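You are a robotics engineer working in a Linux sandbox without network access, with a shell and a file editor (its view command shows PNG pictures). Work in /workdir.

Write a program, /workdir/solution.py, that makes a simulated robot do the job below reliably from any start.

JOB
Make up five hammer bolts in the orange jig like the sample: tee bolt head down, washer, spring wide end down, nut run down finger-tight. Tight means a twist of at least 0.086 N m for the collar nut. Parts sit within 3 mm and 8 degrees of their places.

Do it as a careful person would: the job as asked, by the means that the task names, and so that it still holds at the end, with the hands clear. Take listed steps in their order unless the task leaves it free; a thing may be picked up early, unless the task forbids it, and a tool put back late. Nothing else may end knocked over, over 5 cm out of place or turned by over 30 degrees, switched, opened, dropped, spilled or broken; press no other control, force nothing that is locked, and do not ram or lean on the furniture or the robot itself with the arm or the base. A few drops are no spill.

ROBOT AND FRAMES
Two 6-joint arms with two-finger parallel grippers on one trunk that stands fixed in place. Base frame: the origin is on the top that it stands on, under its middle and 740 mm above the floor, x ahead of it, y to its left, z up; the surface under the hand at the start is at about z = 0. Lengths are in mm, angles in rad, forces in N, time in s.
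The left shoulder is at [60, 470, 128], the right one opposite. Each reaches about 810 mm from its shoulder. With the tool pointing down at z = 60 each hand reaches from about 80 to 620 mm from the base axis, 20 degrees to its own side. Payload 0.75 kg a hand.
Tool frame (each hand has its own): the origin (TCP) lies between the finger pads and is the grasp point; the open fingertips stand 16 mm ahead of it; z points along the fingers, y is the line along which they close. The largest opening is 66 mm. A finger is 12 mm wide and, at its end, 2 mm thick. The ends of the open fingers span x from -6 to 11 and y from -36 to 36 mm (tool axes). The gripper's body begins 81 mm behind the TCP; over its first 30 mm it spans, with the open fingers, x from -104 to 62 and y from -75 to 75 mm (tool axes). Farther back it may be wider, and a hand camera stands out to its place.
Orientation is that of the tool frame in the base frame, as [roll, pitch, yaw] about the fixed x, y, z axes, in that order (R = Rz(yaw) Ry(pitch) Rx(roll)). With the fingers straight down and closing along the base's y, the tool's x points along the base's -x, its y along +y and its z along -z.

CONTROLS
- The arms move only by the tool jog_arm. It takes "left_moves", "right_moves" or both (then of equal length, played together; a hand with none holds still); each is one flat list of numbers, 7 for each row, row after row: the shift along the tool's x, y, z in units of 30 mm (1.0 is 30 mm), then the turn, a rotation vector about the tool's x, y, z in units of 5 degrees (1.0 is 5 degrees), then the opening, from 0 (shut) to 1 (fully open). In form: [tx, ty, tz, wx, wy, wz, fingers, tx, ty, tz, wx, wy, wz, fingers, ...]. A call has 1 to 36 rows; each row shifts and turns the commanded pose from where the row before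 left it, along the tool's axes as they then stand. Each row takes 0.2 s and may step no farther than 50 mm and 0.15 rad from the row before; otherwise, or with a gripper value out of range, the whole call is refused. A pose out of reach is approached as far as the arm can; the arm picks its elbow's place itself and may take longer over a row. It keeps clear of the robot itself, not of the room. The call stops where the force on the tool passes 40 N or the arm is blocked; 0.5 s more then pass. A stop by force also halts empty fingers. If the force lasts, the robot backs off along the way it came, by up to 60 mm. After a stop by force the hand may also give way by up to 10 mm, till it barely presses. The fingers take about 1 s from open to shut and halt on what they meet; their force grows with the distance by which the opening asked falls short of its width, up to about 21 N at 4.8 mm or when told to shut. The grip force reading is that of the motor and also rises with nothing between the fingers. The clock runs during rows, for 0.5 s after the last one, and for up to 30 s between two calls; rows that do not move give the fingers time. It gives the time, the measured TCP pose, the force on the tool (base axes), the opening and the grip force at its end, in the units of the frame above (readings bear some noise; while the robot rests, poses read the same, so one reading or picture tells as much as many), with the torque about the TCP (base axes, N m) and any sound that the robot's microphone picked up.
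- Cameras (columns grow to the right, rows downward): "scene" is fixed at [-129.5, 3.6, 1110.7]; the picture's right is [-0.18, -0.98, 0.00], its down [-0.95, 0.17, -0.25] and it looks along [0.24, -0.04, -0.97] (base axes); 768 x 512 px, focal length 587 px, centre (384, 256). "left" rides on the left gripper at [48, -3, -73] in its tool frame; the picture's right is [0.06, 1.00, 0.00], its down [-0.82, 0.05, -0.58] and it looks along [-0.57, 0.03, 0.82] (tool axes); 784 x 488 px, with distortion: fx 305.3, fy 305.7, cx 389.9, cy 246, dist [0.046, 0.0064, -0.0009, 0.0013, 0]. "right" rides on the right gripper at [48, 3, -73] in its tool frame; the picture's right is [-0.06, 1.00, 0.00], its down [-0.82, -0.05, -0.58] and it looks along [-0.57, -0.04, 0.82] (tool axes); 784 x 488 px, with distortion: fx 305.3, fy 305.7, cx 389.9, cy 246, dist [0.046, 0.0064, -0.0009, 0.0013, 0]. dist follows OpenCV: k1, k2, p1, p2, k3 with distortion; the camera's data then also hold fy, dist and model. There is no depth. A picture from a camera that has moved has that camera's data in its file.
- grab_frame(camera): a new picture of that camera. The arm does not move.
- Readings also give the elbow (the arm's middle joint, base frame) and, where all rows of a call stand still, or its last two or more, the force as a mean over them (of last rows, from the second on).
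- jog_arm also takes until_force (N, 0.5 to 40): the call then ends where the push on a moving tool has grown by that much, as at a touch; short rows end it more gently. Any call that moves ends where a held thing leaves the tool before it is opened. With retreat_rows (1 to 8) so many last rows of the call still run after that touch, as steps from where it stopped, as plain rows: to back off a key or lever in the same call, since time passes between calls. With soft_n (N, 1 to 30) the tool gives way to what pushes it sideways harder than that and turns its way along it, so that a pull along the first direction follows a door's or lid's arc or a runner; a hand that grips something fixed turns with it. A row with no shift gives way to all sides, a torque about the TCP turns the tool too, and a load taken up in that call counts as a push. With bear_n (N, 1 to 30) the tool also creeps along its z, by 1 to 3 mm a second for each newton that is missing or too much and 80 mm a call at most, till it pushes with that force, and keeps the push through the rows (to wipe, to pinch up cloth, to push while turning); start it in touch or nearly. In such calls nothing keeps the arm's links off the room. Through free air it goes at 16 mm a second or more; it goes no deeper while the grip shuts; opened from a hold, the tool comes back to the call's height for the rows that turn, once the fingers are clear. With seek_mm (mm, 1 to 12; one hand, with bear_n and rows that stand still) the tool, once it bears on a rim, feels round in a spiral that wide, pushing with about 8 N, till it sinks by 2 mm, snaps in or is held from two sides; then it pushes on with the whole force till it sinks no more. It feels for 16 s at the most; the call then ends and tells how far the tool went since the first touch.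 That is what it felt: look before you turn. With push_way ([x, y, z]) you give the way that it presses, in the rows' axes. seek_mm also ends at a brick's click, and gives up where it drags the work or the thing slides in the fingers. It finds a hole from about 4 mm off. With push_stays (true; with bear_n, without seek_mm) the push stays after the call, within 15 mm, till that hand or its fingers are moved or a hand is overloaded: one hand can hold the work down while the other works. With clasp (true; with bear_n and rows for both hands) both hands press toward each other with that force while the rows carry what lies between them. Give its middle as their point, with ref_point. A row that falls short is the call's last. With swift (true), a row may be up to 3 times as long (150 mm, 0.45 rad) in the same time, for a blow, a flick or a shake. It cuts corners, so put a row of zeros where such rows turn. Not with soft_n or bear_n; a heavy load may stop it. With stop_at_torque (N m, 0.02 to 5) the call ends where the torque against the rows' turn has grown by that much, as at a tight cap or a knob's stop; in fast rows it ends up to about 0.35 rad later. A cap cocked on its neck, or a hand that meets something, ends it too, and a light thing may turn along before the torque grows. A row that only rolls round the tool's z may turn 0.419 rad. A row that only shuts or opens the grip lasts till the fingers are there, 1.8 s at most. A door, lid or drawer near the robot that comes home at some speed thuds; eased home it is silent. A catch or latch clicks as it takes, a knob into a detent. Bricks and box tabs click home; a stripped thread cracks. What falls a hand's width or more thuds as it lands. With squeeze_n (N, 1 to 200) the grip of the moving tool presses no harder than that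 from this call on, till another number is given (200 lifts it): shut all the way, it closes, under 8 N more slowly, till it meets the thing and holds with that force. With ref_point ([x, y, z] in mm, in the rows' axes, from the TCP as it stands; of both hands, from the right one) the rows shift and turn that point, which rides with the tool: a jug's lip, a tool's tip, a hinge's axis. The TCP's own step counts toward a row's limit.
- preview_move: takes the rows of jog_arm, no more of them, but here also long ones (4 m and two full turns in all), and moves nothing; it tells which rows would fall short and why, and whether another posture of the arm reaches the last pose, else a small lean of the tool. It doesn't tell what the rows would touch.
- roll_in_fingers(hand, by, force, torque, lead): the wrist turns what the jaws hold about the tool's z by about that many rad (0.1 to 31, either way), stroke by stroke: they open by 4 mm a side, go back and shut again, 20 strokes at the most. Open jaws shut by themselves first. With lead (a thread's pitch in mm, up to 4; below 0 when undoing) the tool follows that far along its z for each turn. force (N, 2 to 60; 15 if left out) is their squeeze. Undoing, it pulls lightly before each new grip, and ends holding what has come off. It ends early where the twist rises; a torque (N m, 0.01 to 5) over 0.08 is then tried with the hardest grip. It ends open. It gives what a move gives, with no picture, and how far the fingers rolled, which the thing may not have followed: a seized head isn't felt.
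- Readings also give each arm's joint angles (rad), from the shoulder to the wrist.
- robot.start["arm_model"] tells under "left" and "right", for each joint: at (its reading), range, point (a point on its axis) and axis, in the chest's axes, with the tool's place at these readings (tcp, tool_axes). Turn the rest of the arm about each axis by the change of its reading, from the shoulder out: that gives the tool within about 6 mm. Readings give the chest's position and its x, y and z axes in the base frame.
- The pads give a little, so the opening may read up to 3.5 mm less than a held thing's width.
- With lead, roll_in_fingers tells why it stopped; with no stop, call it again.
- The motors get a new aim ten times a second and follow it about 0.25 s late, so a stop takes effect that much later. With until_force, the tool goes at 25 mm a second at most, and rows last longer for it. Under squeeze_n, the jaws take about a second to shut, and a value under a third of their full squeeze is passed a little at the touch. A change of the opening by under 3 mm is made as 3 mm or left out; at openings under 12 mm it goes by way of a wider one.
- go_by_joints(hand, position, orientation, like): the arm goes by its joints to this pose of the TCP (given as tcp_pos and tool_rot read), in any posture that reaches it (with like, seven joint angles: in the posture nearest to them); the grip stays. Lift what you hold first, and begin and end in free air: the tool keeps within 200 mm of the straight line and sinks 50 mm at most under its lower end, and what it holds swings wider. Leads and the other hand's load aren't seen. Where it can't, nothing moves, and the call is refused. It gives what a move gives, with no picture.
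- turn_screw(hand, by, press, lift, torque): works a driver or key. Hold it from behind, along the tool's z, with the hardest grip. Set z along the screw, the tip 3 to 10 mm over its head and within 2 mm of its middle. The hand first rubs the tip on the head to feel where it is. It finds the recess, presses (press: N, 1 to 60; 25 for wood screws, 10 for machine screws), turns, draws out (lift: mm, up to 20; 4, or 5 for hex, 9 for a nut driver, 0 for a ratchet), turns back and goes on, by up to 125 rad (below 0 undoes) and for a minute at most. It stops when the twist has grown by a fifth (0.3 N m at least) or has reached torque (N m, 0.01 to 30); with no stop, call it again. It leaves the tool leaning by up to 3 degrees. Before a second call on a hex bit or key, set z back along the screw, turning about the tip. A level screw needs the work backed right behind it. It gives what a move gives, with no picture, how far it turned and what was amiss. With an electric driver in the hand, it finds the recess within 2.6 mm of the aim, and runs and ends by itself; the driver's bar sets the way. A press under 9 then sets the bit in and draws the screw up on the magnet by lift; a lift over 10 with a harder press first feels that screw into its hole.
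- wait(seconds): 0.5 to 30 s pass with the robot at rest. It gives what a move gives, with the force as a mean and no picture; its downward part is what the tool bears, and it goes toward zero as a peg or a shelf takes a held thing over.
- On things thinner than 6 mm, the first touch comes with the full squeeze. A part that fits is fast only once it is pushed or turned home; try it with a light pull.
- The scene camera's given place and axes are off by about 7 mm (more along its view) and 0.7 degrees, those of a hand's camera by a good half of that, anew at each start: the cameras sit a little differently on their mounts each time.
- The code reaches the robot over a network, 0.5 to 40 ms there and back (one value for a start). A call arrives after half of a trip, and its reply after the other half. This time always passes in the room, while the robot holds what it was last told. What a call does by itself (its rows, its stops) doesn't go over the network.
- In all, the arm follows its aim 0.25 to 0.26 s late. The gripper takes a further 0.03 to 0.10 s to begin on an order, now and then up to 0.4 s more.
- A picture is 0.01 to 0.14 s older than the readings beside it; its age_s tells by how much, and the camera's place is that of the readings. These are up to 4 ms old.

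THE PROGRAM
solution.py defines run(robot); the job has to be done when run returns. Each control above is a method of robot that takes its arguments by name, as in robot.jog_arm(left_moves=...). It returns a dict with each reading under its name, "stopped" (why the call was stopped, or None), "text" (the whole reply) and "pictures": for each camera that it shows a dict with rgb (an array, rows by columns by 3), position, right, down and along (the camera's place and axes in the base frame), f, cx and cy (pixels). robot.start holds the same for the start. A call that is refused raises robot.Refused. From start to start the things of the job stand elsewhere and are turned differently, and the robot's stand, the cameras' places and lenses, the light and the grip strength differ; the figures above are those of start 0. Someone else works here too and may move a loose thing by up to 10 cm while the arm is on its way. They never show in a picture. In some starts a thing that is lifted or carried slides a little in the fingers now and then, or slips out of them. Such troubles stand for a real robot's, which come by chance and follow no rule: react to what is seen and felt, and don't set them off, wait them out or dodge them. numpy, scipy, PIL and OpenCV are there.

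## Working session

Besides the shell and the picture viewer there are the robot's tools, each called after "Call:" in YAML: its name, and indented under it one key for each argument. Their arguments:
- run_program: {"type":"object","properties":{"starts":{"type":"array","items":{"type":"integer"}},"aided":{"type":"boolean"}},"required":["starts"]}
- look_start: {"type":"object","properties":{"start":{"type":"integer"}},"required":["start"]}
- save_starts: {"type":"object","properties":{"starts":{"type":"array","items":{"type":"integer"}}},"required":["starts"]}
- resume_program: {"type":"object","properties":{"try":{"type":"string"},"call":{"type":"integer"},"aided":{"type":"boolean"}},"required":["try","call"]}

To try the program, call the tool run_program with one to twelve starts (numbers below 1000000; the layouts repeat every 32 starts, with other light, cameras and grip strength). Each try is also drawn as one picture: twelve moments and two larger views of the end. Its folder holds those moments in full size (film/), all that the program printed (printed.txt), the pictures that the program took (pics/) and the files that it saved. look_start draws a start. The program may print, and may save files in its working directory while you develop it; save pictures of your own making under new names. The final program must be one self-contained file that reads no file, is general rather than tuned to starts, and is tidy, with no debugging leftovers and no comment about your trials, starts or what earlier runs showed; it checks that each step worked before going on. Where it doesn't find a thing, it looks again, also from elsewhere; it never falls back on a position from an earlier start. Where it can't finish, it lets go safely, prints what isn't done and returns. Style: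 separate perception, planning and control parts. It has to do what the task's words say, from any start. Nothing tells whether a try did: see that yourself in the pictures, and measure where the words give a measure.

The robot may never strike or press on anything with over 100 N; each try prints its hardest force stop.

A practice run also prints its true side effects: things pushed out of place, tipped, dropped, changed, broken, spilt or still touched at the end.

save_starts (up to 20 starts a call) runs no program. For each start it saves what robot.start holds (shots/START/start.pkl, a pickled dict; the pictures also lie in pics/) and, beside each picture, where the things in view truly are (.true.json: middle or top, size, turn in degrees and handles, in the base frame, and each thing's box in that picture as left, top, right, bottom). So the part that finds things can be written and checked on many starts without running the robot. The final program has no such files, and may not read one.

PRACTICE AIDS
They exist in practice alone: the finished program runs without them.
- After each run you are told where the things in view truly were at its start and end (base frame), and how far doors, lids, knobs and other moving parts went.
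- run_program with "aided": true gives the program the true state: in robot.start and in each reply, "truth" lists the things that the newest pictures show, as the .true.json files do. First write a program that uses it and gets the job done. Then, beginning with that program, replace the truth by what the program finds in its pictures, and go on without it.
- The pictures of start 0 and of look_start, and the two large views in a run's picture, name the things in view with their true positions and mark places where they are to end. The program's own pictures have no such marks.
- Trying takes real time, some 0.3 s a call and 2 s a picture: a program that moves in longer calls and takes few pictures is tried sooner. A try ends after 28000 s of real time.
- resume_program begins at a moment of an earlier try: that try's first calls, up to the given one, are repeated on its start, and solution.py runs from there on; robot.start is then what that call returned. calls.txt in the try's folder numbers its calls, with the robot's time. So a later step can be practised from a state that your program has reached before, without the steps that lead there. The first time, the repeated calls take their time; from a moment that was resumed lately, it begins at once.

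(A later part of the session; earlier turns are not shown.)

```bash
cd /workdir && ls && wc -l src/*.py dev/*.py && cat build.py && cat src/a_geometry.py && cat dev/devtail.py dev/load.py
```

```text
build.py
dev
pics
runs
shots
solution.py
src
start0
tmp
  134 src/a_geometry.py
  173 src/b_pictures.py
  206 src/c_landmarks.py
  168 src/d_shapes.py
   83 src/d_tfixtures.py
  106 src/d_zparts.py
  164 src/e_planning.py
  125 src/f_control.py
  123 src/g_bench.py
   27 dev/devtail.py
   30 dev/drv.py
   68 dev/jig.py
   52 dev/kin.py
   31 dev/load.py
   22 dev/vis.py
 1512 total
"""build.py [final | experiment.py]"""
import sys,glob
s=''.join(open(f).read() for f in sorted(glob.glob('/workdir/src/*.py')))
a=sys.argv[1:] 
if a!=['final']:
    for f in a: s+='\n\n'+open(f).read()
    s+=open('/workdir/dev/devtail.py').read()
compile(s,'solution.py','exec')
open('/workdir/solution.py','w').write(s)
import itertools
from dataclasses import dataclass, field
from functools import cached_property

import cv2
import numpy as np
from scipy.spatial.transform import Rotation

# =============================================================================
# Geometry
# =============================================================================

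X, Y, Z = np.eye(3)
POINTING_DOWN = np.diag([-1.0, 1.0, -1.0])
DEGREE = np.pi / 180
POSE_STEPS = np.array([0.01] * 3 + [1e-4] * 3)


def turn(vector):
    return cv2.Rodrigues(np.array(vector, float))[0]


def turn_vector(rotation):
    return Rotation.from_matrix(rotation).as_rotvec()


def frame(position=(0, 0, 0), rotation=np.eye(3)):
    pose = np.eye(4)
    pose[:3, :3], pose[:3, 3] = rotation, position
    return pose


def frame_of_axes(position, axes):
    return frame(position, Rotation.from_matrix(np.transpose(axes)).as_matrix())


def inverse(pose):
    return frame(-pose[:3, 3] @ pose[:3, :3], pose[:3, :3].T)


def carry(pose, points):
    return np.asarray(points, float) @ pose[:3, :3].T + pose[:3, 3]


def shifted(pose, shift):
    return frame(pose[:3, 3] + shift, pose[:3, :3])


def nudged(pose, step):
    """The pose shifted by step[:3] and turned about its own origin by step[3:]."""
    return frame(pose[:3, 3] + step[:3], turn(step[3:]) @ pose[:3, :3])


def difference(pose, other):
    """The step that nudges the other pose into this one."""
    return np.r_[pose[:3, 3] - other[:3, 3], turn_vector(pose[:3, :3] @ other[:3, :3].T)]


def length(vectors):
    return np.linalg.norm(vectors, axis=-1)


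def unit(vectors):
    return vectors / np.maximum(length(vectors), 1e-9)[..., None]


def wrapped(angle, period=2 * np.pi):
    return (angle + period / 2) % period - period / 2


def bearing(vector):
    return np.arctan2(vector[1], vector[0])


def toward(angle):
    return np.array([np.cos(angle), np.sin(angle), 0.0])


def slopes(function, x, steps):
    """The value of a function and its Jacobian by finite differences."""
    value = function(x)
    return value, np.array([(function(x + d) - value) / d.sum() for d in np.diag(steps)]).T


class Chain:
    """The kinematics of one arm as its motors read them, in the base frame."""

    MOVING = [0, 1, 3, 4, 5, 6]

    def __init__(self, description, chest):
        self.home = np.array(description["at"])[self.MOVING]
        self.limits = np.array(description["range"])[self.MOVING]
        self.points = np.array(description["point"])[self.MOVING] + chest
        self.axes = unit(np.array(description["axis"])[self.MOVING])
        self.tool = frame_of_axes(np.add(description["tcp"], chest), description["tool_axes"])
        self.shoulder = self.points[1]

    def forward(self, joints):
        """The tool's pose and its Jacobian."""
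        pose, axes, points = np.eye(4), np.empty((6, 3)), np.empty((6, 3))
        for i, angle in enumerate(joints - self.home):
            axes[i], points[i] = pose[:3, :3] @ self.axes[i], carry(pose, self.points[i])
            rotation = turn(self.axes[i] * angle)
            pose = pose @ frame(self.points[i] - rotation @ self.points[i], rotation)
        pose = pose @ self.tool
        return pose, np.vstack([np.cross(axes, pose[:3, 3] - points).T, axes.T])

    def pose(self, joints):
        return self.forward(joints)[0]

    def elbow(self, joints):
        point = self.points[2]
        for i in (1, 0):
            point = self.points[i] + turn(self.axes[i] * (joints[i] - self.home[i])) @ (point - self.points[i])
        return point

    def solve(self, pose, seed):
        """The joint angles near the seed that give the pose, or None."""
        joints = np.array(seed, float)
        for _ in range(30):
            reached, jacobian = self.forward(joints)
            step = np.linalg.lstsq(jacobian, difference(pose, reached), rcond=None)[0]
            joints += step * min(1.0, 0.5 / max(abs(step).max(), 1e-9))
            if abs(step).max() < 1e-5:
                return joints
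        return None

    def sharpen(self, joints, pose):
        """Combines the rounded joint readings with the finer reading of the tool's pose."""
        reached, jacobian = self.forward(joints)
        weights = np.array([1 / 0.07] * 3 + [2000] * 3)
        system = np.vstack([jacobian * weights[:, None], np.eye(6) * 2000])
        wanted = np.r_[difference(pose, reached) * weights, np.zeros(6)]
        return joints + np.linalg.lstsq(system, wanted, rcond=None)[0]


import pickle as _pickle, time as _time
class Logged:
    def __init__(s, robot):
        s._r = robot; s.start = robot.start; s.Refused = robot.Refused; s.log = []; s.notes = []
    def __getattr__(s, name):
        def call(**k):
            o = getattr(s._r, name)(**k)
            lean = dict(o); lean['pictures'] = {c: {a: b for a, b in p.items() if a != 'rgb'} for c, p in (o.get('pictures') or {}).items()}
            s.log.append((name, k, lean))
            if 'truth' in o: s.truth = o['truth']
            return o
        return call
    def save(s): _pickle.dump((s.start, s.log, s.notes), open('log.pkl', 'wb'))
_look = Arm.look
def _logged_look(self):
    v = _look(self)
    self.robot.notes.append(dict(call=len(self.robot.log), side=self.side, pose=v.pose, tool=v.tool, joints=v.joints, gap=self.gap, tag=getattr(self.robot, '__dict__').get('tag')))
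    return v
Arm.look = _logged_look
_run = run
def run(robot):
    r = Logged(robot); t = _time.process_time()
    try: _run(r)
    finally:
        r.save(); print('calls', len(r.log), 'clock', [o['clock'] for n, k, o in r.log if 'clock' in o][-1:], 'cpu', round(_time.process_time() - t))
import glob,pickle,sys,os
def source(): return ''.join(open(f).read() for f in sorted(glob.glob('/workdir/src/*.py')))
exec(compile(source(),'ALL','exec'))
np.set_printoptions(precision=2,suppress=True,linewidth=200)
def mont(ims, cols, scale=1.0):
    ims=[cv2.resize(i,None,fx=scale,fy=scale,interpolation=cv2.INTER_AREA) if scale!=1 else i for i in ims]
    h=max(i.shape[0] for i in ims); w=max(i.shape[1] for i in ims)
    M=np.zeros(((len(ims)+cols-1)//cols*h,cols*w,3),np.uint8)
    for k,i in enumerate(ims):
        r,c=divmod(k,cols); M[r*h:r*h+i.shape[0],c*w:c*w+i.shape[1]]=i
    return M
def shot(s): return pickle.load(open(f'/workdir/shots/{s}/start.pkl','rb'))
def readpose(o,side): return frame(o[side+'_tcp_pos'],Rotation.from_euler('xyz',o[side+'_tool_rot']).as_matrix())
class Run:
    def __init__(s,name):
        s.dir=sorted(glob.glob(f'/workdir/runs/{name}*'),key=len)[0]
        s.start,s.log,s.notes=pickle.load(open(s.dir+'/log.pkl','rb'))
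    def picture(s,call,cam=None):
        o=s.log[call-1][2]['pictures'];cam=cam or list(o)[0]
        k=sum(1 for e in s.log[:call] if cam in e[2]['pictures'])
        f=sorted(glob.glob(f'{s.dir}/pics/*_{cam}.png'),key=lambda f:int(f.split('/')[-1].split('_')[0]))[k]
        return dict(o[cam],rgb=cv2.imread(f)[...,::-1].copy())
    def view(s,n):
        if not hasattr(s,'gains'): s.gains={}
        if n['side'] not in s.gains:
            m=next(m for m in s.notes if m.get('side')==n['side']);w=View(s.picture(m['call']));w.free=past_fingers(w,inverse(m['tool'])@m['pose'],m['gap']);s.gains[n['side']]=white_balance(w)
        v=View(s.picture(n['call']),n['pose'],s.gains[n['side']]);v.tool=n['tool'];v.joints=n['joints'];v.gap=n['gap']
        v.free=past_fingers(v,inverse(v.tool)@v.pose,v.gap);return v
def dots(im,px,col,k=1,off=(0,0)):
    for p in (np.reshape(px,(-1,2))-off+.5)*k-.5: cv2.circle(im,(int(p[0]*16),int(p[1]*16)),12,col,-1,cv2.LINE_AA,4)
def save(im,name='a'): cv2.imwrite(f'/workdir/tmp/{name}.png',np.ascontiguousarray(im[...,::-1]))
```

```bash
cd /workdir && cat src/b_pictures.py src/c_landmarks.py
```

```text
# =============================================================================
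# Perception: pictures and edges
# =============================================================================

TABLE_COLOUR = np.array([0.77, 1.0, 0.89])


class View:
    """A picture with its lens and with the camera's pose in the frame of interest."""

    def __init__(self, picture, pose=None, gains=(1, 1, 1)):
        self.picture, self.rgb, self.gains = picture, picture["rgb"], np.float32(gains)
        self.size = np.array(self.rgb.shape[1::-1])
        self.focal = np.array([picture["f"], picture.get("fy", picture["f"])])
        self.centre = np.array([picture["cx"], picture["cy"]])
        self.distortion = np.array(picture.get("dist", np.zeros(5)), float)
        self.given = frame_of_axes(picture["position"], [picture[k] for k in ("right", "down", "along")])
        self.pose = self.given if pose is None else pose
        self.free = np.ones(self.rgb.shape[:2], bool)

    @property
    def eye(self):
        return self.pose[:3, 3]

    @cached_property
    def colour(self):
        return cv2.GaussianBlur(self.rgb * self.gains, (0, 0), 0.7)

    @cached_property
    def metal(self):
        """Per pixel, from 0 to 1: greyer or brighter than the table nearby, and neither wood nor orange."""
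        red, green = redness(self.colour), self.colour[..., 1]
        table = (red < -0.03) & self.free
        sums = np.dstack([red * table, green * table, table]).astype(np.float32)
        sums = cv2.GaussianBlur(cv2.resize(sums, None, fx=1 / 8, fy=1 / 8, interpolation=cv2.INTER_AREA), (0, 0), 4)
        sums = cv2.resize(sums, tuple(self.size.tolist())) + 0.02 * np.array([-0.07, np.median(green), 1])
        greyer = (0.8 - red * sums[..., 2] / sums[..., 0]) / 0.3
        brighter = (green * sums[..., 2] / sums[..., 1] - 1.25) / 0.2
        cool = (0.17 - warmth(self.colour)) / 0.06
        return (np.clip(np.minimum(np.maximum(greyer, brighter), cool), 0, 1) * self.free).astype(np.float32)

    @cached_property
    def near_metal(self):
        return cv2.dilate(self.metal, np.ones((5, 5)))

    def project(self, points, pose=None):
        pose = self.pose if pose is None else pose
        seen = (np.asarray(points, float) - pose[:3, 3]) @ pose[:3, :3]
        depth = np.maximum(seen[..., 2], 0.3 * length(seen))
        x, y = seen[..., 0] / depth, seen[..., 1] / depth
        k1, k2, p1, p2, k3 = self.distortion
        r = x * x + y * y
        gain = 1 + r * (k1 + r * (k2 + r * k3))
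        bent = [x * gain + 2 * p1 * x * y + p2 * (r + 2 * x * x),
                y * gain + 2 * p2 * x * y + p1 * (r + 2 * y * y)]
        return np.stack(bent, -1) * self.focal + self.centre

    def on_level(self, pixels, height):
        """Where the rays through the pixels meet a level plane."""
        flat = (np.array(pixels, float).reshape(-1, 1, 2) - self.centre) / self.focal
        flat = cv2.undistortPoints(flat, np.eye(3), self.distortion).reshape(-1, 2)
        rays = np.c_[flat, np.ones(len(flat))] @ self.pose[:3, :3].T
        return self.eye + rays * ((height - self.eye[2]) / np.minimum(rays[:, 2], -1e-3))[:, None]

    def lookup(self, image, pixels):
        columns, rows = (np.clip(np.rint(pixels[..., i]), 0, self.size[i] - 1).astype(int) for i in (0, 1))
        return image[rows, columns]

    def shows(self, pixels, border=4):
        inside = ((pixels >= border) & (pixels < self.size - border)).all(-1)
        return inside & self.lookup(self.free, pixels)

    def sample(self, pixels):
        pixels = pixels.astype(np.float32)
        return cv2.remap(self.colour, pixels[..., 0], pixels[..., 1], cv2.INTER_LINEAR,
                         borderMode=cv2.BORDER_REPLICATE)

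    def edge_field(self, blur):
        """Per pixel, the edge's strength (0 to 1) times the cosine and sine of twice its angle."""
        cache = self.__dict__.setdefault("fields", {})
        if blur not in cache:
            dx, dy = (cv2.Sobel(self.colour, cv2.CV_32F, *order) / 8 for order in ((1, 0), (0, 1)))
            doubled = np.dstack([(dx * dx - dy * dy).sum(2), (2 * dx * dy).sum(2)])
            knee = 1.5 + 0.035 * cv2.blur(self.colour.mean(2), (9, 9))
            doubled /= (length(doubled) + knee * knee)[..., None]
            cache[blur] = cv2.GaussianBlur(doubled, (0, 0), blur)
        return cache[blur]

    def outline(self, points, tangents, pose=None):
        """The pixels of edge points and the edges' normals in the picture."""
        pixels = self.project(points, pose)
        along = unit(self.project(points + 0.1 * tangents, pose) - pixels)
        return pixels, np.stack([-along[..., 1], along[..., 0]], -1)

    def agreement(self, pixels, normals, blur):
        """For each point, how well the picture has an edge with that normal there."""
        found = self.lookup(self.edge_field(blur), pixels)
        nx, ny = normals[..., 0], normals[..., 1]
        return found[..., 0] * (nx * nx - ny * ny) + found[..., 1] * 2 * nx * ny

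    def trace(self, pixels, normals, reach, judge):
        """Searches along each normal for the edge that the judge rates best.

        Returns the edges' pixels and which of them were found."""
        offsets = np.arange(-reach - 3, reach + 3.01, 0.5)
        line = pixels[:, None] + normals[:, None] * offsets[:, None]
        aside = normals[:, None, ::-1] * [1, -1]
        profile = sum(self.sample(line + aside * k) for k in (-1, 0, 1)) / 3
        strength, weight = judge(profile, offsets / reach)
        peak = (strength >= np.roll(strength, 1, 1)) & (strength >= np.roll(strength, -1, 1))
        merit = strength * weight * peak * (abs(offsets) <= reach) * self.shows(line)
        best = np.clip(merit.argmax(1), 1, len(offsets) - 2)
        rows = np.arange(len(best))
        before, top, after = (strength[rows, best + k] for k in (-1, 0, 1))
        finer = np.clip(0.5 * (before - after) / np.minimum(before - 2 * top + after, -1e-6), -1, 1)
        return pixels + normals * (offsets[best] + 0.5 * finer)[:, None], merit[rows, best] > 0


def white_balance(view):
    """The gains that give the table, which fills most of the picture, its usual green."""
    colours = view.rgb[view.free] + 1.0
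    ratios = colours / colours[:, 1:2]
    return TABLE_COLOUR / np.median(ratios[ratios[:, 0] < 0.96], axis=0)


def rise(profile):
    """The slope along profiles that are sampled every half pixel, per pixel."""
    return sum(np.roll(profile, -k, 1) - np.roll(profile, k, 1) for k in (1, 2)) / 3


def any_edge(profile, nearness):
    strength = length(rise(profile))
    return strength, (strength > 2.5) * np.exp(-nearness ** 2) / np.sqrt(strength + 5)


def redness(colour):
    return (colour[..., 0] - colour[..., 1]) / (colour.sum(-1) + 20)


def warmth(colour):
    return (colour[..., 0] - colour[..., 2]) / (colour.sum(-1) + 20)


def segment(start, end, count):
    """Edge points and their tangents along a straight piece."""
    start, end = np.array(start, float), np.array(end, float)
    shares = (np.arange(count) + 0.5) / count
    return start + np.outer(shares, end - start), np.tile(unit(end - start), (count, 1))


def circle(radius, height, count, start=0.0, end=2 * np.pi):
    angles = start + (np.arange(count) + 0.5) / count * (end - start)
    cos, sin = np.cos(angles), np.sin(angles)
    return np.c_[radius * cos, radius * sin, np.full(count, height)], np.c_[-sin, cos, 0 * cos]


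def joined(pieces):
    return tuple(np.concatenate(column) for column in zip(*pieces))


def fit_edges(misses, x, steps, spread, scale, rounds=4):
    """Robust Gauss-Newton on the misses (pixels), with a prior that holds x near zero.

    Returns x, the misses, and the information that they give on x."""
    prior = np.diag(1 / np.square(spread))
    for _ in range(rounds):
        miss, jacobian = slopes(misses, x, steps)
        weighted = jacobian.T / (1 + (miss / scale) ** 2) / (0.7 * scale) ** 2
        information = weighted @ jacobian
        x = x - np.linalg.solve(information + prior, weighted @ miss + prior @ x)
    return x, misses(x), information


# =============================================================================
# Perception: the jig, the fingers and the arms' true geometry
#
# The world frame lies on the table under the jig's middle, y along the jig.
# =============================================================================

JIG_HALF = np.array([28.2, 175.3])
JIG_TOP = 24.6
POCKET_HALF = np.array([6.5, 17.7])
POCKET_MOUTH = 22.4
POCKET_FLOOR = 13.0
POCKETS = np.outer(np.arange(-2, 3), 64 * Y)


def rectangle(middle, half, heights, spacing):
    """The sides at +x, +y, -x and -y, each at its own height, with outward normals."""
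    corners = np.array([[1, -1], [1, 1], [-1, 1], [-1, -1], [1, -1]]) * half + middle[:2]
    return joined(segment([*a, z], [*b, z], int(length(b - a) / spacing))
                  for a, b, z in zip(corners, corners[1:], heights))


def jig_rim(profile, nearness):
    strength = -rise(profile[..., 0] - profile[..., 1])
    red = redness(profile)
    return strength, (strength > 3) & (np.roll(red, 6, 1) > 0.12) & (np.roll(red, -6, 1) < -0.008)


def pocket_rim(profile, nearness):
    strength = rise(profile[..., 0])
    red = redness(profile)
    return strength, (strength > 3) & (np.roll(red, 6, 1) > 0.08) & (np.roll(red, -6, 1) > 0.12)


def orange_patch(view):
    """The pose and the length of the largest orange patch before the robot, or None."""
    mask = (redness(view.colour) > 0.14) & view.free
    count, labels = cv2.connectedComponents(mask.astype(np.uint8))
    best, best_area = None, 2000
    for label in np.flatnonzero(np.bincount(labels.ravel(), minlength=count)[1:] > 150) + 1:
        points = view.on_level(np.argwhere(labels == label)[:, ::-1], 0.8 * JIG_TOP)[:, :2]
        corners = cv2.boxPoints(cv2.minAreaRect(points.astype(np.float32))).astype(float)
        across, along = sorted(np.diff(corners[:3], axis=0), key=length)
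        middle, area = corners.mean(0), length(across) * length(along)
        if area > best_area and length(across) < 120 and 0 < middle[0] < 650 and abs(middle[1]) < 450:
            heading = wrapped(bearing(along) - np.pi / 2, np.pi)
            best, best_area = (frame([*middle, 0], turn(heading * Z)), length(along)), area
    return best


def fit_jig(view, empty_pockets, reach):
    """The camera's pose by the jig's edges and the information on it, or None."""
    sides = np.r_[view.eye[:2], -view.eye[:2]] > np.tile(JIG_HALF, 2)
    rims = [(rectangle(np.zeros(3), JIG_HALF, np.where(sides, 0, JIG_TOP), 5.5), jig_rim)]
    if len(empty_pockets):
        pockets = joined(rectangle(p, POCKET_HALF, [POCKET_MOUTH] * 4, 3.2) for p in empty_pockets)
        rims.append((pockets, pocket_rim))
    step = np.zeros(6)
    for radius in [r for r in (45, 30, 20, 12, 6) if r <= reach] + [3, 3]:
        found = []
        for (points, tangents), judge in rims:
            pixels, normals = view.outline(points, tangents, nudged(view.pose, step))
            edges, seen = view.trace(pixels, normals, radius, judge)
            found.append((points[seen], edges[seen], normals[seen]))
        points, edges, normals = joined(found)
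        if len(points) < 25:
            return None
        step, miss, information = fit_edges(
            lambda x: ((view.project(points, nudged(view.pose, x)) - edges) * normals).sum(1),
            step, POSE_STEPS, [30] * 3 + [0.15] * 3, max(radius / 4, 0.5), rounds=5)
    return (nudged(view.pose, step), information) if np.median(abs(miss)) < 0.4 else None


def finger_corners(opening, side):
    """The outline of a finger in the tool frame: down the pad, across the tip and up the back."""
    pad = opening / 2
    return np.array([[-10.9, pad + 0.9, -32], [-2.4, pad + 0.9, 17.9], [7.9, pad + 0.9, 17.8],
                     [9.6, pad + 0.8, 14], [16.1, pad + 12.2, -16]]) * [1, side, 1]


def finger_edges(opening):
    pieces = []
    for side in (-1, 1):
        corners = finger_corners(opening, side)
        pieces += [segment(corners[i], corners[i + 1], count) for i, count in ((0, 30), (1, 8), (3, 24))]
    return joined(pieces)


def past_fingers(view, camera, opening):
    """The part of a hand camera's picture that the fingers leave free."""
    free = np.ones(view.rgb.shape[:2], np.uint8)
    for side in (-1, 1):
        corners = finger_corners(opening, side)
        outline = view.project(np.vstack([corners[0] + 0.5 * (corners[0] - corners[1]), corners]), camera)
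        knee = view.project(corners[4] + 0.7 * (corners[4] - corners[3]), camera)
        far = view.centre[0] + side * 3000
        polygon = np.vstack([outline, knee, [far, knee[1] - 60], [far, 3000]])
        cv2.fillPoly(free, [np.rint(polygon).astype(np.int32)], 0)
    return cv2.erode(free, np.ones((7, 7), np.uint8)) > 0


def fit_fingers(view, camera, opening, reach):
    """The camera's pose in the tool frame by the fingers' edges and the information on it."""
    view = View(view.picture)
    points, tangents = finger_edges(opening)
    shifts = np.array(list(itertools.product(np.arange(-reach, reach + 0.1), repeat=3)))
    normals = view.outline(points, tangents, camera)[1]
    merit = view.agreement(view.project(points - shifts[:, None], camera), normals, 3).mean(1)
    camera = shifted(camera, shifts[merit.argmax()])
    step = np.zeros(6)
    for radius in (6, 3, 3):
        pixels, normals = view.outline(points, tangents, nudged(camera, step))
        edges, seen = view.trace(pixels, normals, radius, any_edge)
        step, miss, information = fit_edges(
            lambda x: ((view.project(points, nudged(camera, x)) - edges) * normals).sum(1)[seen],
            step, POSE_STEPS, [5] * 3 + [0.3 * DEGREE] * 3, max(radius / 4, 0.5))
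    good = seen.mean() > 0.5 and np.median(abs(miss)) < 0.6
    return (nudged(camera, step), information) if good else None


def cross_matrix(vector):
    return np.cross(np.eye(3), vector)


class Calibration:
    """Where an arm's tool and camera truly are for given joint readings.

    The unknowns are the pose of the arm's foot, the zero of each joint beyond
    the first, and the camera's seat on the hand."""

    SPREAD = np.r_[40, 40, 1.5, np.array([0.35, 0.35, 4, 0.8, 0.8, 3.5, 3.5, 3.5]) * DEGREE,
                   3.5, 3.5, 3.5, [0.22 * DEGREE] * 3]
    JIG_NOISE = np.array([0.2] * 3 + [0.06 * DEGREE] * 3)
    FINGER_NOISE = np.array([0.3] * 3 + [0.15 * DEGREE] * 3)

    def __init__(self, chain, seat):
        self.chain, self.given_seat = chain, seat
        self.foot = frame(chain.shoulder * [1, 1, 0])
        self.anchor(np.eye(4))

    def anchor(self, jig):
        """Starts afresh from a rough pose of the jig in the base frame."""
        self.given_foot = inverse(jig) @ self.foot
        self.values = np.zeros(len(self.SPREAD))
        self.covariance = np.diag(self.SPREAD ** 2)
        self.sightings = []

    @property
    def base(self):
        return nudged(self.given_foot, self.values[:6]) @ inverse(self.foot)

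    @property
    def zeros(self):
        return np.r_[0, self.values[6:11]]

    @property
    def seat(self):
        return nudged(self.given_seat, self.values[11:])

    @property
    def shoulder(self):
        return carry(self.base, self.chain.shoulder)

    def tool(self, joints):
        return self.base @ self.chain.pose(joints + self.zeros)

    def joints_for(self, pose, seed):
        joints = self.chain.solve(inverse(self.base) @ pose, seed + self.zeros)
        return None if joints is None else joints - self.zeros

    def camera(self, joints):
        """The camera's pose and its Jacobian; in the tool frame if there are no joints."""
        if joints is None:
            return self.seat, np.eye(6, len(self.SPREAD), 11)
        base = self.base
        tool, by_joints = self.chain.forward(joints + self.zeros)
        tool = base @ tool
        camera = tool @ self.seat
        by_foot, by_tool = np.eye(6), np.eye(6)
        by_foot[:3, 3:] = -cross_matrix(camera[:3, 3] - carry(base, self.foot[:3, 3]))
        by_tool[:3, 3:] = -cross_matrix(camera[:3, 3] - tool[:3, 3])
        by_joints = by_tool @ np.kron(np.eye(2), base[:3, :3]) @ by_joints
        return camera, np.hstack([by_foot, by_joints[:, 1:], np.kron(np.eye(2), tool[:3, :3])])

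    def doubt(self, joints, point):
        """How many millimetres a world point may lie from where the camera is thought to see it."""
        camera, jacobian = self.camera(joints)
        jacobian = jacobian[:3] - cross_matrix(point - camera[:3, 3]) @ jacobian[3:]
        return np.sqrt(np.trace(jacobian @ self.covariance @ jacobian.T))

    def add(self, joints, pose, information):
        """Takes in a measured pose of the camera, in the tool frame if there are no joints."""
        noise = np.diag((self.FINGER_NOISE if joints is None else self.JIG_NOISE) ** 2)
        self.sightings.append((joints, pose, information @ np.linalg.inv(np.eye(6) + noise @ information)))
        for _ in range(4 if len(self.sightings) < 12 else 1):
            system, pull = np.diag(self.SPREAD ** -2.0), -self.values / self.SPREAD ** 2
            for joints, pose, weight in self.sightings:
                camera, jacobian = self.camera(joints)
                miss = difference(pose, camera)
                if len(self.sightings) >= 12:
                    weight = weight / (1 + miss @ weight @ miss / 40)
                system += jacobian.T @ weight @ jacobian
                pull += jacobian.T @ weight @ miss
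            self.covariance = np.linalg.inv(system)
            self.values = self.values + self.covariance @ pull
```

```bash
cd /workdir && cat src/d_shapes.py src/d_tfixtures.py src/d_zparts.py
```

```text
# =============================================================================
# Perception: the shapes of the parts
#
# A part's frame lies in the middle of its underside, z along its axis.
# =============================================================================

EDGE_SPACING = 2.0
FINE_BITS = 4


def ring(radius, height):
    return circle(radius, height, int(2 * np.pi * radius / EDGE_SPACING))


def line(start, end):
    return segment(start, end, max(1, round(length(np.subtract(end, start)) / EDGE_SPACING)))


class Prism:
    """A convex piece of a part, with an outline that runs counter-clockwise."""

    def __init__(self, outline, low, high):
        self.low, self.high = low, high
        self.outline = np.array(outline, float)
        sides = unit(np.roll(self.outline, -1, 0) - self.outline)
        outward = np.c_[sides[:, 1], -sides[:, 0], np.zeros(len(sides))]
        self.normals = np.vstack([outward, Z, -Z])
        self.offsets = np.r_[(outward[:, :2] * self.outline).sum(1), high, -low]
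        self.sharp = self.outline[(sides * np.roll(sides, 1, 0)).sum(1) < 0.7]
        self.corners = np.vstack([np.c_[self.outline, np.full(len(sides), z)] for z in (low, high)])

    @cached_property
    def fixed_edges(self):
        rims = [line([*a, z], [*b, z]) for z in (self.low, self.high)
                for a, b in zip(self.outline, np.roll(self.outline, -1, 0))]
        return joined(rims + [line([*a, self.low], [*a, self.high]) for a in self.sharp])

    def edges(self, eye):
        return self.fixed_edges

    def hides(self, points, eye):
        room = self.offsets - 0.1 - points @ self.normals.T
        rate = (eye - points) @ self.normals.T + 1e-9
        enters = np.where(rate < 0, room / rate, 0).max(1)
        leaves = np.where(rate > 0, room / rate, 1).min(1)
        return np.maximum(enters, 0) < leaves


class Cylinder(Prism):
    def __init__(self, radius, low, high):
        super().__init__(circle(radius, 0, 20)[0][:, :2], low, high)
        self.radius = radius

    @cached_property
    def fixed_edges(self):
        return joined(ring(self.radius, z) for z in (self.low, self.high))

    def edges(self, eye):
        half = np.arccos(min(1.0, self.radius / max(length(eye[:2]), 1e-6)))
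        feet = [self.radius * toward(bearing(eye) + angle) for angle in (half, -half)]
        return joined([self.fixed_edges] + [line(p + self.low * Z, p + self.high * Z) for p in feet])


class Solid:
    """A part made of convex pieces, with marks such as the rims of a bore."""

    def __init__(self, pieces, marks, hole=None):
        self.pieces, self.marks, self.hole = pieces, joined(marks), hole
        self.corners = np.vstack([piece.corners for piece in pieces])

    def edges(self, eye):
        points, tangents = joined([piece.edges(eye) for piece in self.pieces] + [self.marks])
        seen = ~np.any([piece.hides(points, eye) for piece in self.pieces], axis=0)
        return points[seen], tangents[seen]

    def paint(self, canvas, project):
        for piece in self.pieces:
            cv2.fillConvexPoly(canvas, cv2.convexHull(project(piece.corners)), 1, shift=FINE_BITS)
        if self.hole is not None:
            cv2.fillPoly(canvas, [project(self.hole)], 0, shift=FINE_BITS)


class Coil:
    """A conical spring, seen as rings of wire."""

    def __init__(self, wide, narrow, height, wire, turns):
        self.wire = wire
        rings = zip(np.linspace(wide, narrow, turns), np.linspace(1.5 * wire, height - 1.5 * wire, turns))
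        self.points, self.tangents = joined(circle(radius, z, 24) for radius, z in rings)
        self.corners = np.vstack([ring(wide + wire, 0)[0], ring(narrow + wire, height)[0]])
        self.pieces = [self]

    def edges(self, eye):
        aside = self.wire * unit(np.cross(self.tangents, eye - self.points))
        return np.vstack([self.points + aside, self.points - aside]), np.vstack([self.tangents] * 2)

    def paint(self, canvas, project):
        rings = project(self.points).reshape(-1, 24, 2)
        scale = length(np.ptp(project(self.corners), axis=0)) / 2 ** FINE_BITS / 50
        cv2.polylines(canvas, list(rings), True, 1, max(1, round(2.4 * self.wire * scale)), shift=FINE_BITS)


def tee_head(half_length, half_width, rounding):
    angles = np.linspace(0, np.pi / 2, 5)
    arc = np.c_[np.cos(angles), np.sin(angles)] * rounding + [half_length - rounding, half_width - rounding]
    half = np.vstack([[half_length, -half_width], arc])
    return np.vstack([half, -half])


@dataclass(frozen=True, eq=False)
class Kind:
    """A kind of part.

    rests: the tilts of its axis at which it can lie still, upright first.
    period: the turn about its axis after which it looks the same, 0 if it is round.
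    seat: the height of its underside in the finished hammer bolt.
    grip, bite, width: the height on its axis where it is gripped, how far the
    fingertips reach past that point, and how wide it is there."""

    name: str
    shape: object
    height: float
    rests: tuple
    period: float
    seat: float
    grip: float
    bite: float
    width: float

    def resting(self, tilt, heading, place):
        """Its pose when it rests so tilted, with its middle over a place on a support."""
        rotation = turn(heading * Z) @ turn(tilt * X)
        middle = rotation @ (self.height / 2 * Z)
        lowest = (self.shape.corners @ rotation[2]).min()
        return frame(place - [middle[0], middle[1], lowest], rotation)


BOLT = Kind("bolt", Solid([Prism(tee_head(17, 6, 4), 0, 10.3), Cylinder(5.9, 10.3, 51.6)], [ring(4.8, 52)]),
            height=52, rests=(0, 90 * DEGREE), period=np.pi, seat=POCKET_FLOOR, grip=43, bite=9, width=12)
WASHER = Kind("washer", Solid([Cylinder(17.9, 0, 4)], [ring(8.45, 4)], hole=ring(8.45, 4)[0]),
              height=4, rests=(0,), period=0, seat=JIG_TOP, grip=2, bite=5, width=36)
SPRING = Kind("spring", Coil(15, 11.1, 24, 0.9, 4),
              height=24, rests=(0, 99 * DEGREE, np.pi), period=0, seat=JIG_TOP + 4, grip=9, bite=3, width=30)
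HEXAGON = [10.3 * toward(corner * np.pi / 3)[:2] for corner in range(6)]
NUT = Kind("nut", Solid([Cylinder(12.9, 0, 3.2), Prism(HEXAGON, 3.2, 12.6)], [ring(5.45, 12.6), ring(5.45, 0)]),
           height=13, rests=(0, 110 * DEGREE, np.pi), period=np.pi / 3, seat=JIG_TOP + 28, grip=8, bite=3.5, width=18)
KINDS = (BOLT, WASHER, SPRING, NUT)


@dataclass(eq=False)
class Part:
    kind: Kind
    pose: np.ndarray
    score: float = 0.0

    @property
    def middle(self):
        return carry(self.pose, self.kind.height / 2 * Z)

    @property
    def tilt(self):
        return np.arccos(np.clip(self.pose[2, 2], -1, 1))

    @property
    def floor(self):
        return carry(self.pose, self.kind.shape.corners)[:, 2].min()


# =============================================================================
# Perception: the racks and the sample's stand
# =============================================================================

FACES = np.vstack([circle(1, 0, 16, -np.pi / 16, 31 * np.pi / 16)[0], Z])
RACK_PLATE, RACK_PEG, RACK_TOP = 6.0, 18.0, 26.0
SAMPLE_TOP, CARD_TOP = 70.0, 112.0


def block(points, grow=0.0):
    """An obstacle that stands on the table: its extent along each of the FACES."""
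    return (np.asarray(points) @ FACES.T).max(0) + grow


def post(place, radius, top):
    return block(ring(radius, top)[0] + place * [1, 1, 0])


def blocks_of(part):
    return [block(carry(part.pose, piece.corners)) for piece in part.kind.shape.pieces]


def outside(obstacle, points):
    """How far points lie beside an obstacle's footprint; negative within it."""
    return (np.asarray(points) @ FACES[:-1].T - obstacle[:-1]).max(-1)


def votes(views, masks, points):
    """For each point, how many pictures show it, and in how many it lies before the mask."""
    shown, hits = np.zeros((2, *points.shape[:-1]), int)
    for view, mask in zip(views, masks):
        pixels = view.project(points)
        seen = view.shows(pixels)
        shown += seen
        hits += seen & (view.lookup(mask, pixels) > 0)
    return shown, hits


@dataclass
class Fixtures:
    """The wooden racks, and the stand with the sample and its card, as obstacles."""

    racks: list = field(default_factory=list)
    stands: list = field(default_factory=list)
    jig: np.ndarray = field(default_factory=lambda: block(rectangle(0 * Z, JIG_HALF, [JIG_TOP] * 4, 2)[0]))

    def supports(self, kind, place):
        """The heights on which a part of this kind can rest near the place."""
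        heights, within = [], False
        on_rack = [RACK_PLATE, RACK_PEG] if kind is WASHER else [RACK_PLATE]
        for obstacle, tops in [(self.jig, [JIG_TOP])] + [(rack, on_rack) for rack in self.racks]:
            beside = outside(obstacle, place)
            heights += tops if beside < 5 else []
            within |= beside < -20
        return heights + ([] if within else [0.0])

    def holds_sample(self, place):
        return any(outside(stand, place) < 4 for stand in self.stands)


def find_fixtures(views):
    """Finds the wooden plates; the one with a card upright on a long side bears the sample."""
    wood = [warmth(view.colour) > 0.14 for view in views]
    table = [redness(view.colour) < -0.02 for view in views]
    card = [~w & ~t & (view.colour.mean(2) > 70) for view, w, t in zip(views, wood, table)]
    grid = np.stack(np.meshgrid(np.arange(-400, 450, 4.0), np.arange(-660, 660, 4.0), [RACK_PLATE]), -1)[:, :, 0]
    fixtures = Fixtures()
    mask = (votes(views, wood, grid)[1] > votes(views, table, grid)[1]) & (outside(fixtures.jig, grid) > 12)
    count, labels = cv2.connectedComponents(cv2.morphologyEx(mask.astype(np.uint8), cv2.MORPH_OPEN, np.ones((2, 2))))
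    for label in np.flatnonzero(np.bincount(labels.ravel(), minlength=count)[1:] > 200) + 1:
        footprint = grid[labels == label] * [1, 1, 0]
        corners = np.c_[cv2.boxPoints(cv2.minAreaRect(footprint[:, :2].astype(np.float32))), np.zeros(4)]
        sides = sorted(zip(corners, np.roll(corners, 1, 0)), key=lambda side: -length(side[0] - side[1]))[:2]
        rear = segment(*max(sides, key=lambda side: side[0][0] + side[1][0]), 12)[0]
        shown, white = votes(views, card, rear + np.outer([45, 60, 75], Z)[:, None])
        if white.sum() > 0.5 * shown.sum() and abs(rear[:, 1].mean()) < 450:
            rear += 0.15 * (footprint.mean(0) - rear.mean(0))
            fixtures.stands += [block(footprint + SAMPLE_TOP * Z), block(rear + (CARD_TOP - 12) * Z, 12)]
        else:
            fixtures.racks.append(block(footprint + RACK_TOP * Z))
    return fixtures


# =============================================================================
# Perception: finding the parts
# =============================================================================

def match(view, shape, pose, reach):
    """Slides the shape's edges over the picture by up to so many pixels.

    Returns the merit of the best place and the pose that is shifted there, level."""
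    points, tangents = shape.edges(carry(inverse(pose), view.eye))
    pixels, normals = view.outline(carry(pose, points), tangents @ pose[:3, :3].T)
    steps = np.arange(-(reach // 2) * 2, reach + 1, 2)
    shifts = np.stack(np.meshgrid(steps, steps), -1).reshape(-1, 1, 2)
    moved = pixels + shifts
    merit = view.agreement(moved, normals, 1.5) * view.lookup(view.near_metal, moved) - 0.15
    merit = (merit * view.shows(moved)).mean(1)
    middle = carry(pose, points.mean(0))
    best = view.on_level(view.project(middle) + shifts[merit.argmax()], middle[2])[0]
    return merit.max(), shifted(pose, best - middle)


def edge_support(view, shape, pose):
    """How well the shape's edges agree with the picture, and the share of them that is in sight."""
    points, tangents = shape.edges(carry(inverse(pose), view.eye))
    pixels, normals = view.outline(carry(pose, points), tangents @ pose[:3, :3].T)
    shown = view.shows(pixels)
    agreement = view.agreement(pixels, normals, 0.6) * view.lookup(view.near_metal, pixels)
    return max(0.0, agreement[shown].sum()) / max(shown.sum(), 1), shown.mean()


def overlap(view, shape, pose):
    """How well the shape's silhouette coincides with the metal round it, from 0 to 1."""
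    outline = view.project(carry(pose, shape.corners))
    border = max(2, round(5 * view.focal[0] / length(pose[:3, 3] - view.eye)))
    low = np.clip(outline.min(0).astype(int) - border, 0, view.size - 1)
    high = np.clip(outline.max(0).astype(int) + border + 1, low + 1, view.size)
    window = np.s_[low[1]:high[1], low[0]:high[0]]
    canvas = np.zeros(view.free[window].shape, np.uint8)
    shape.paint(canvas, lambda points: np.int32((view.project(carry(pose, points)) - low) * 2 ** FINE_BITS))
    inside, metal = canvas * view.free[window], view.metal[window]
    return (inside * metal).sum() / (np.maximum(inside, metal).sum() + 1)


def likeness(view, shape, pose):
    agreement, shown = edge_support(view, shape, pose)
    return np.sqrt(agreement) * overlap(view, shape, pose) * min(1.0, shown / 0.75)


def fit_shape(views, shape, pose, spread, radii=(4, 2.5, 2)):
    """The pose near the given one that puts the shape's edges on those of the pictures."""
    step = np.zeros(6)
    for radius in radii:
        now, traces = nudged(pose, step), []
        for view in views:
            points, tangents = shape.edges(carry(inverse(now), view.eye))
            pixels, normals = view.outline(carry(now, points), tangents @ now[:3, :3].T)
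            edges, seen = view.trace(pixels, normals, radius, any_edge)
            seen &= view.agreement(edges, normals, 0.6) > 0.2
            traces.append((view, points[seen], edges[seen], normals[seen]))

        def misses(x):
            return np.concatenate([((view.project(carry(nudged(pose, x), points)) - edges) * normals).sum(1)
                                   for view, points, edges, normals in traces])

        step = fit_edges(misses, step, POSE_STEPS, spread, max(radius / 3, 0.8), rounds=2)[0]
    return nudged(pose, step)


def spots(view):
    """The pixels where a patch of metal of about a part's size lies."""
    scale = view.focal[0] / view.eye[2]
    edgy = cv2.dilate(length(view.edge_field(0.6)), np.ones((int(6 * scale) + 1,) * 2)) > 0.5
    metal = cv2.morphologyEx(view.metal, cv2.MORPH_OPEN, np.ones((2, 2))) * edgy
    density = cv2.GaussianBlur(metal, (0, 0), 11 * scale) - 0.7 * cv2.blur(view.metal, (int(70 * scale),) * 2)
    peaks = (density == cv2.dilate(density, np.ones((int(28 * scale),) * 2))) & (density > 0.12)
    peaks = np.argwhere(peaks)[:, ::-1].astype(float)
    return peaks[view.shows(peaks, 10)]


def headings(kind, tilt):
    """The headings worth trying for a part that rests at this tilt."""
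    period = 2 * np.pi if 0 < tilt < np.pi else kind.period
    return np.arange(0, period - 1e-6, np.pi / 8) if period else [0.0]


def fitted(views, kind, pose, spread=(4, 4, 1.0, 0.02, 0.02, 0.25)):
    pose = fit_shape(views, kind.shape, pose, spread)
    return Part(kind, pose, likeness(views[-1], kind.shape, pose))


def identify(view, pixel, fixtures, reach=13.0):
    """The parts, of any kind and however they rest, that best explain the picture near the pixel."""
    tries = []
    for kind in KINDS:
        for tilt in kind.rests:
            middle = Part(kind, kind.resting(tilt, 0, 0 * Z)).middle[2]
            for height in fixtures.supports(kind, view.on_level(pixel, middle + RACK_PLATE)[0]):
                place = view.on_level(pixel, middle + height)[0] - middle * Z
                pixels = int(reach * view.focal[0] / (view.eye[2] - middle))
                found = [match(view, kind.shape, kind.resting(tilt, heading, place), pixels)
                         for heading in headings(kind, tilt)]
                found.sort(key=lambda item: -item[0])
                tries += [Part(kind, pose, likeness(view, kind.shape, pose)) for merit, pose in found[:3]]
    tries.sort(key=lambda part: -part.score)
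    return sorted((fitted([view], part.kind, part.pose) for part in tries[:6]), key=lambda part: -part.score)
```

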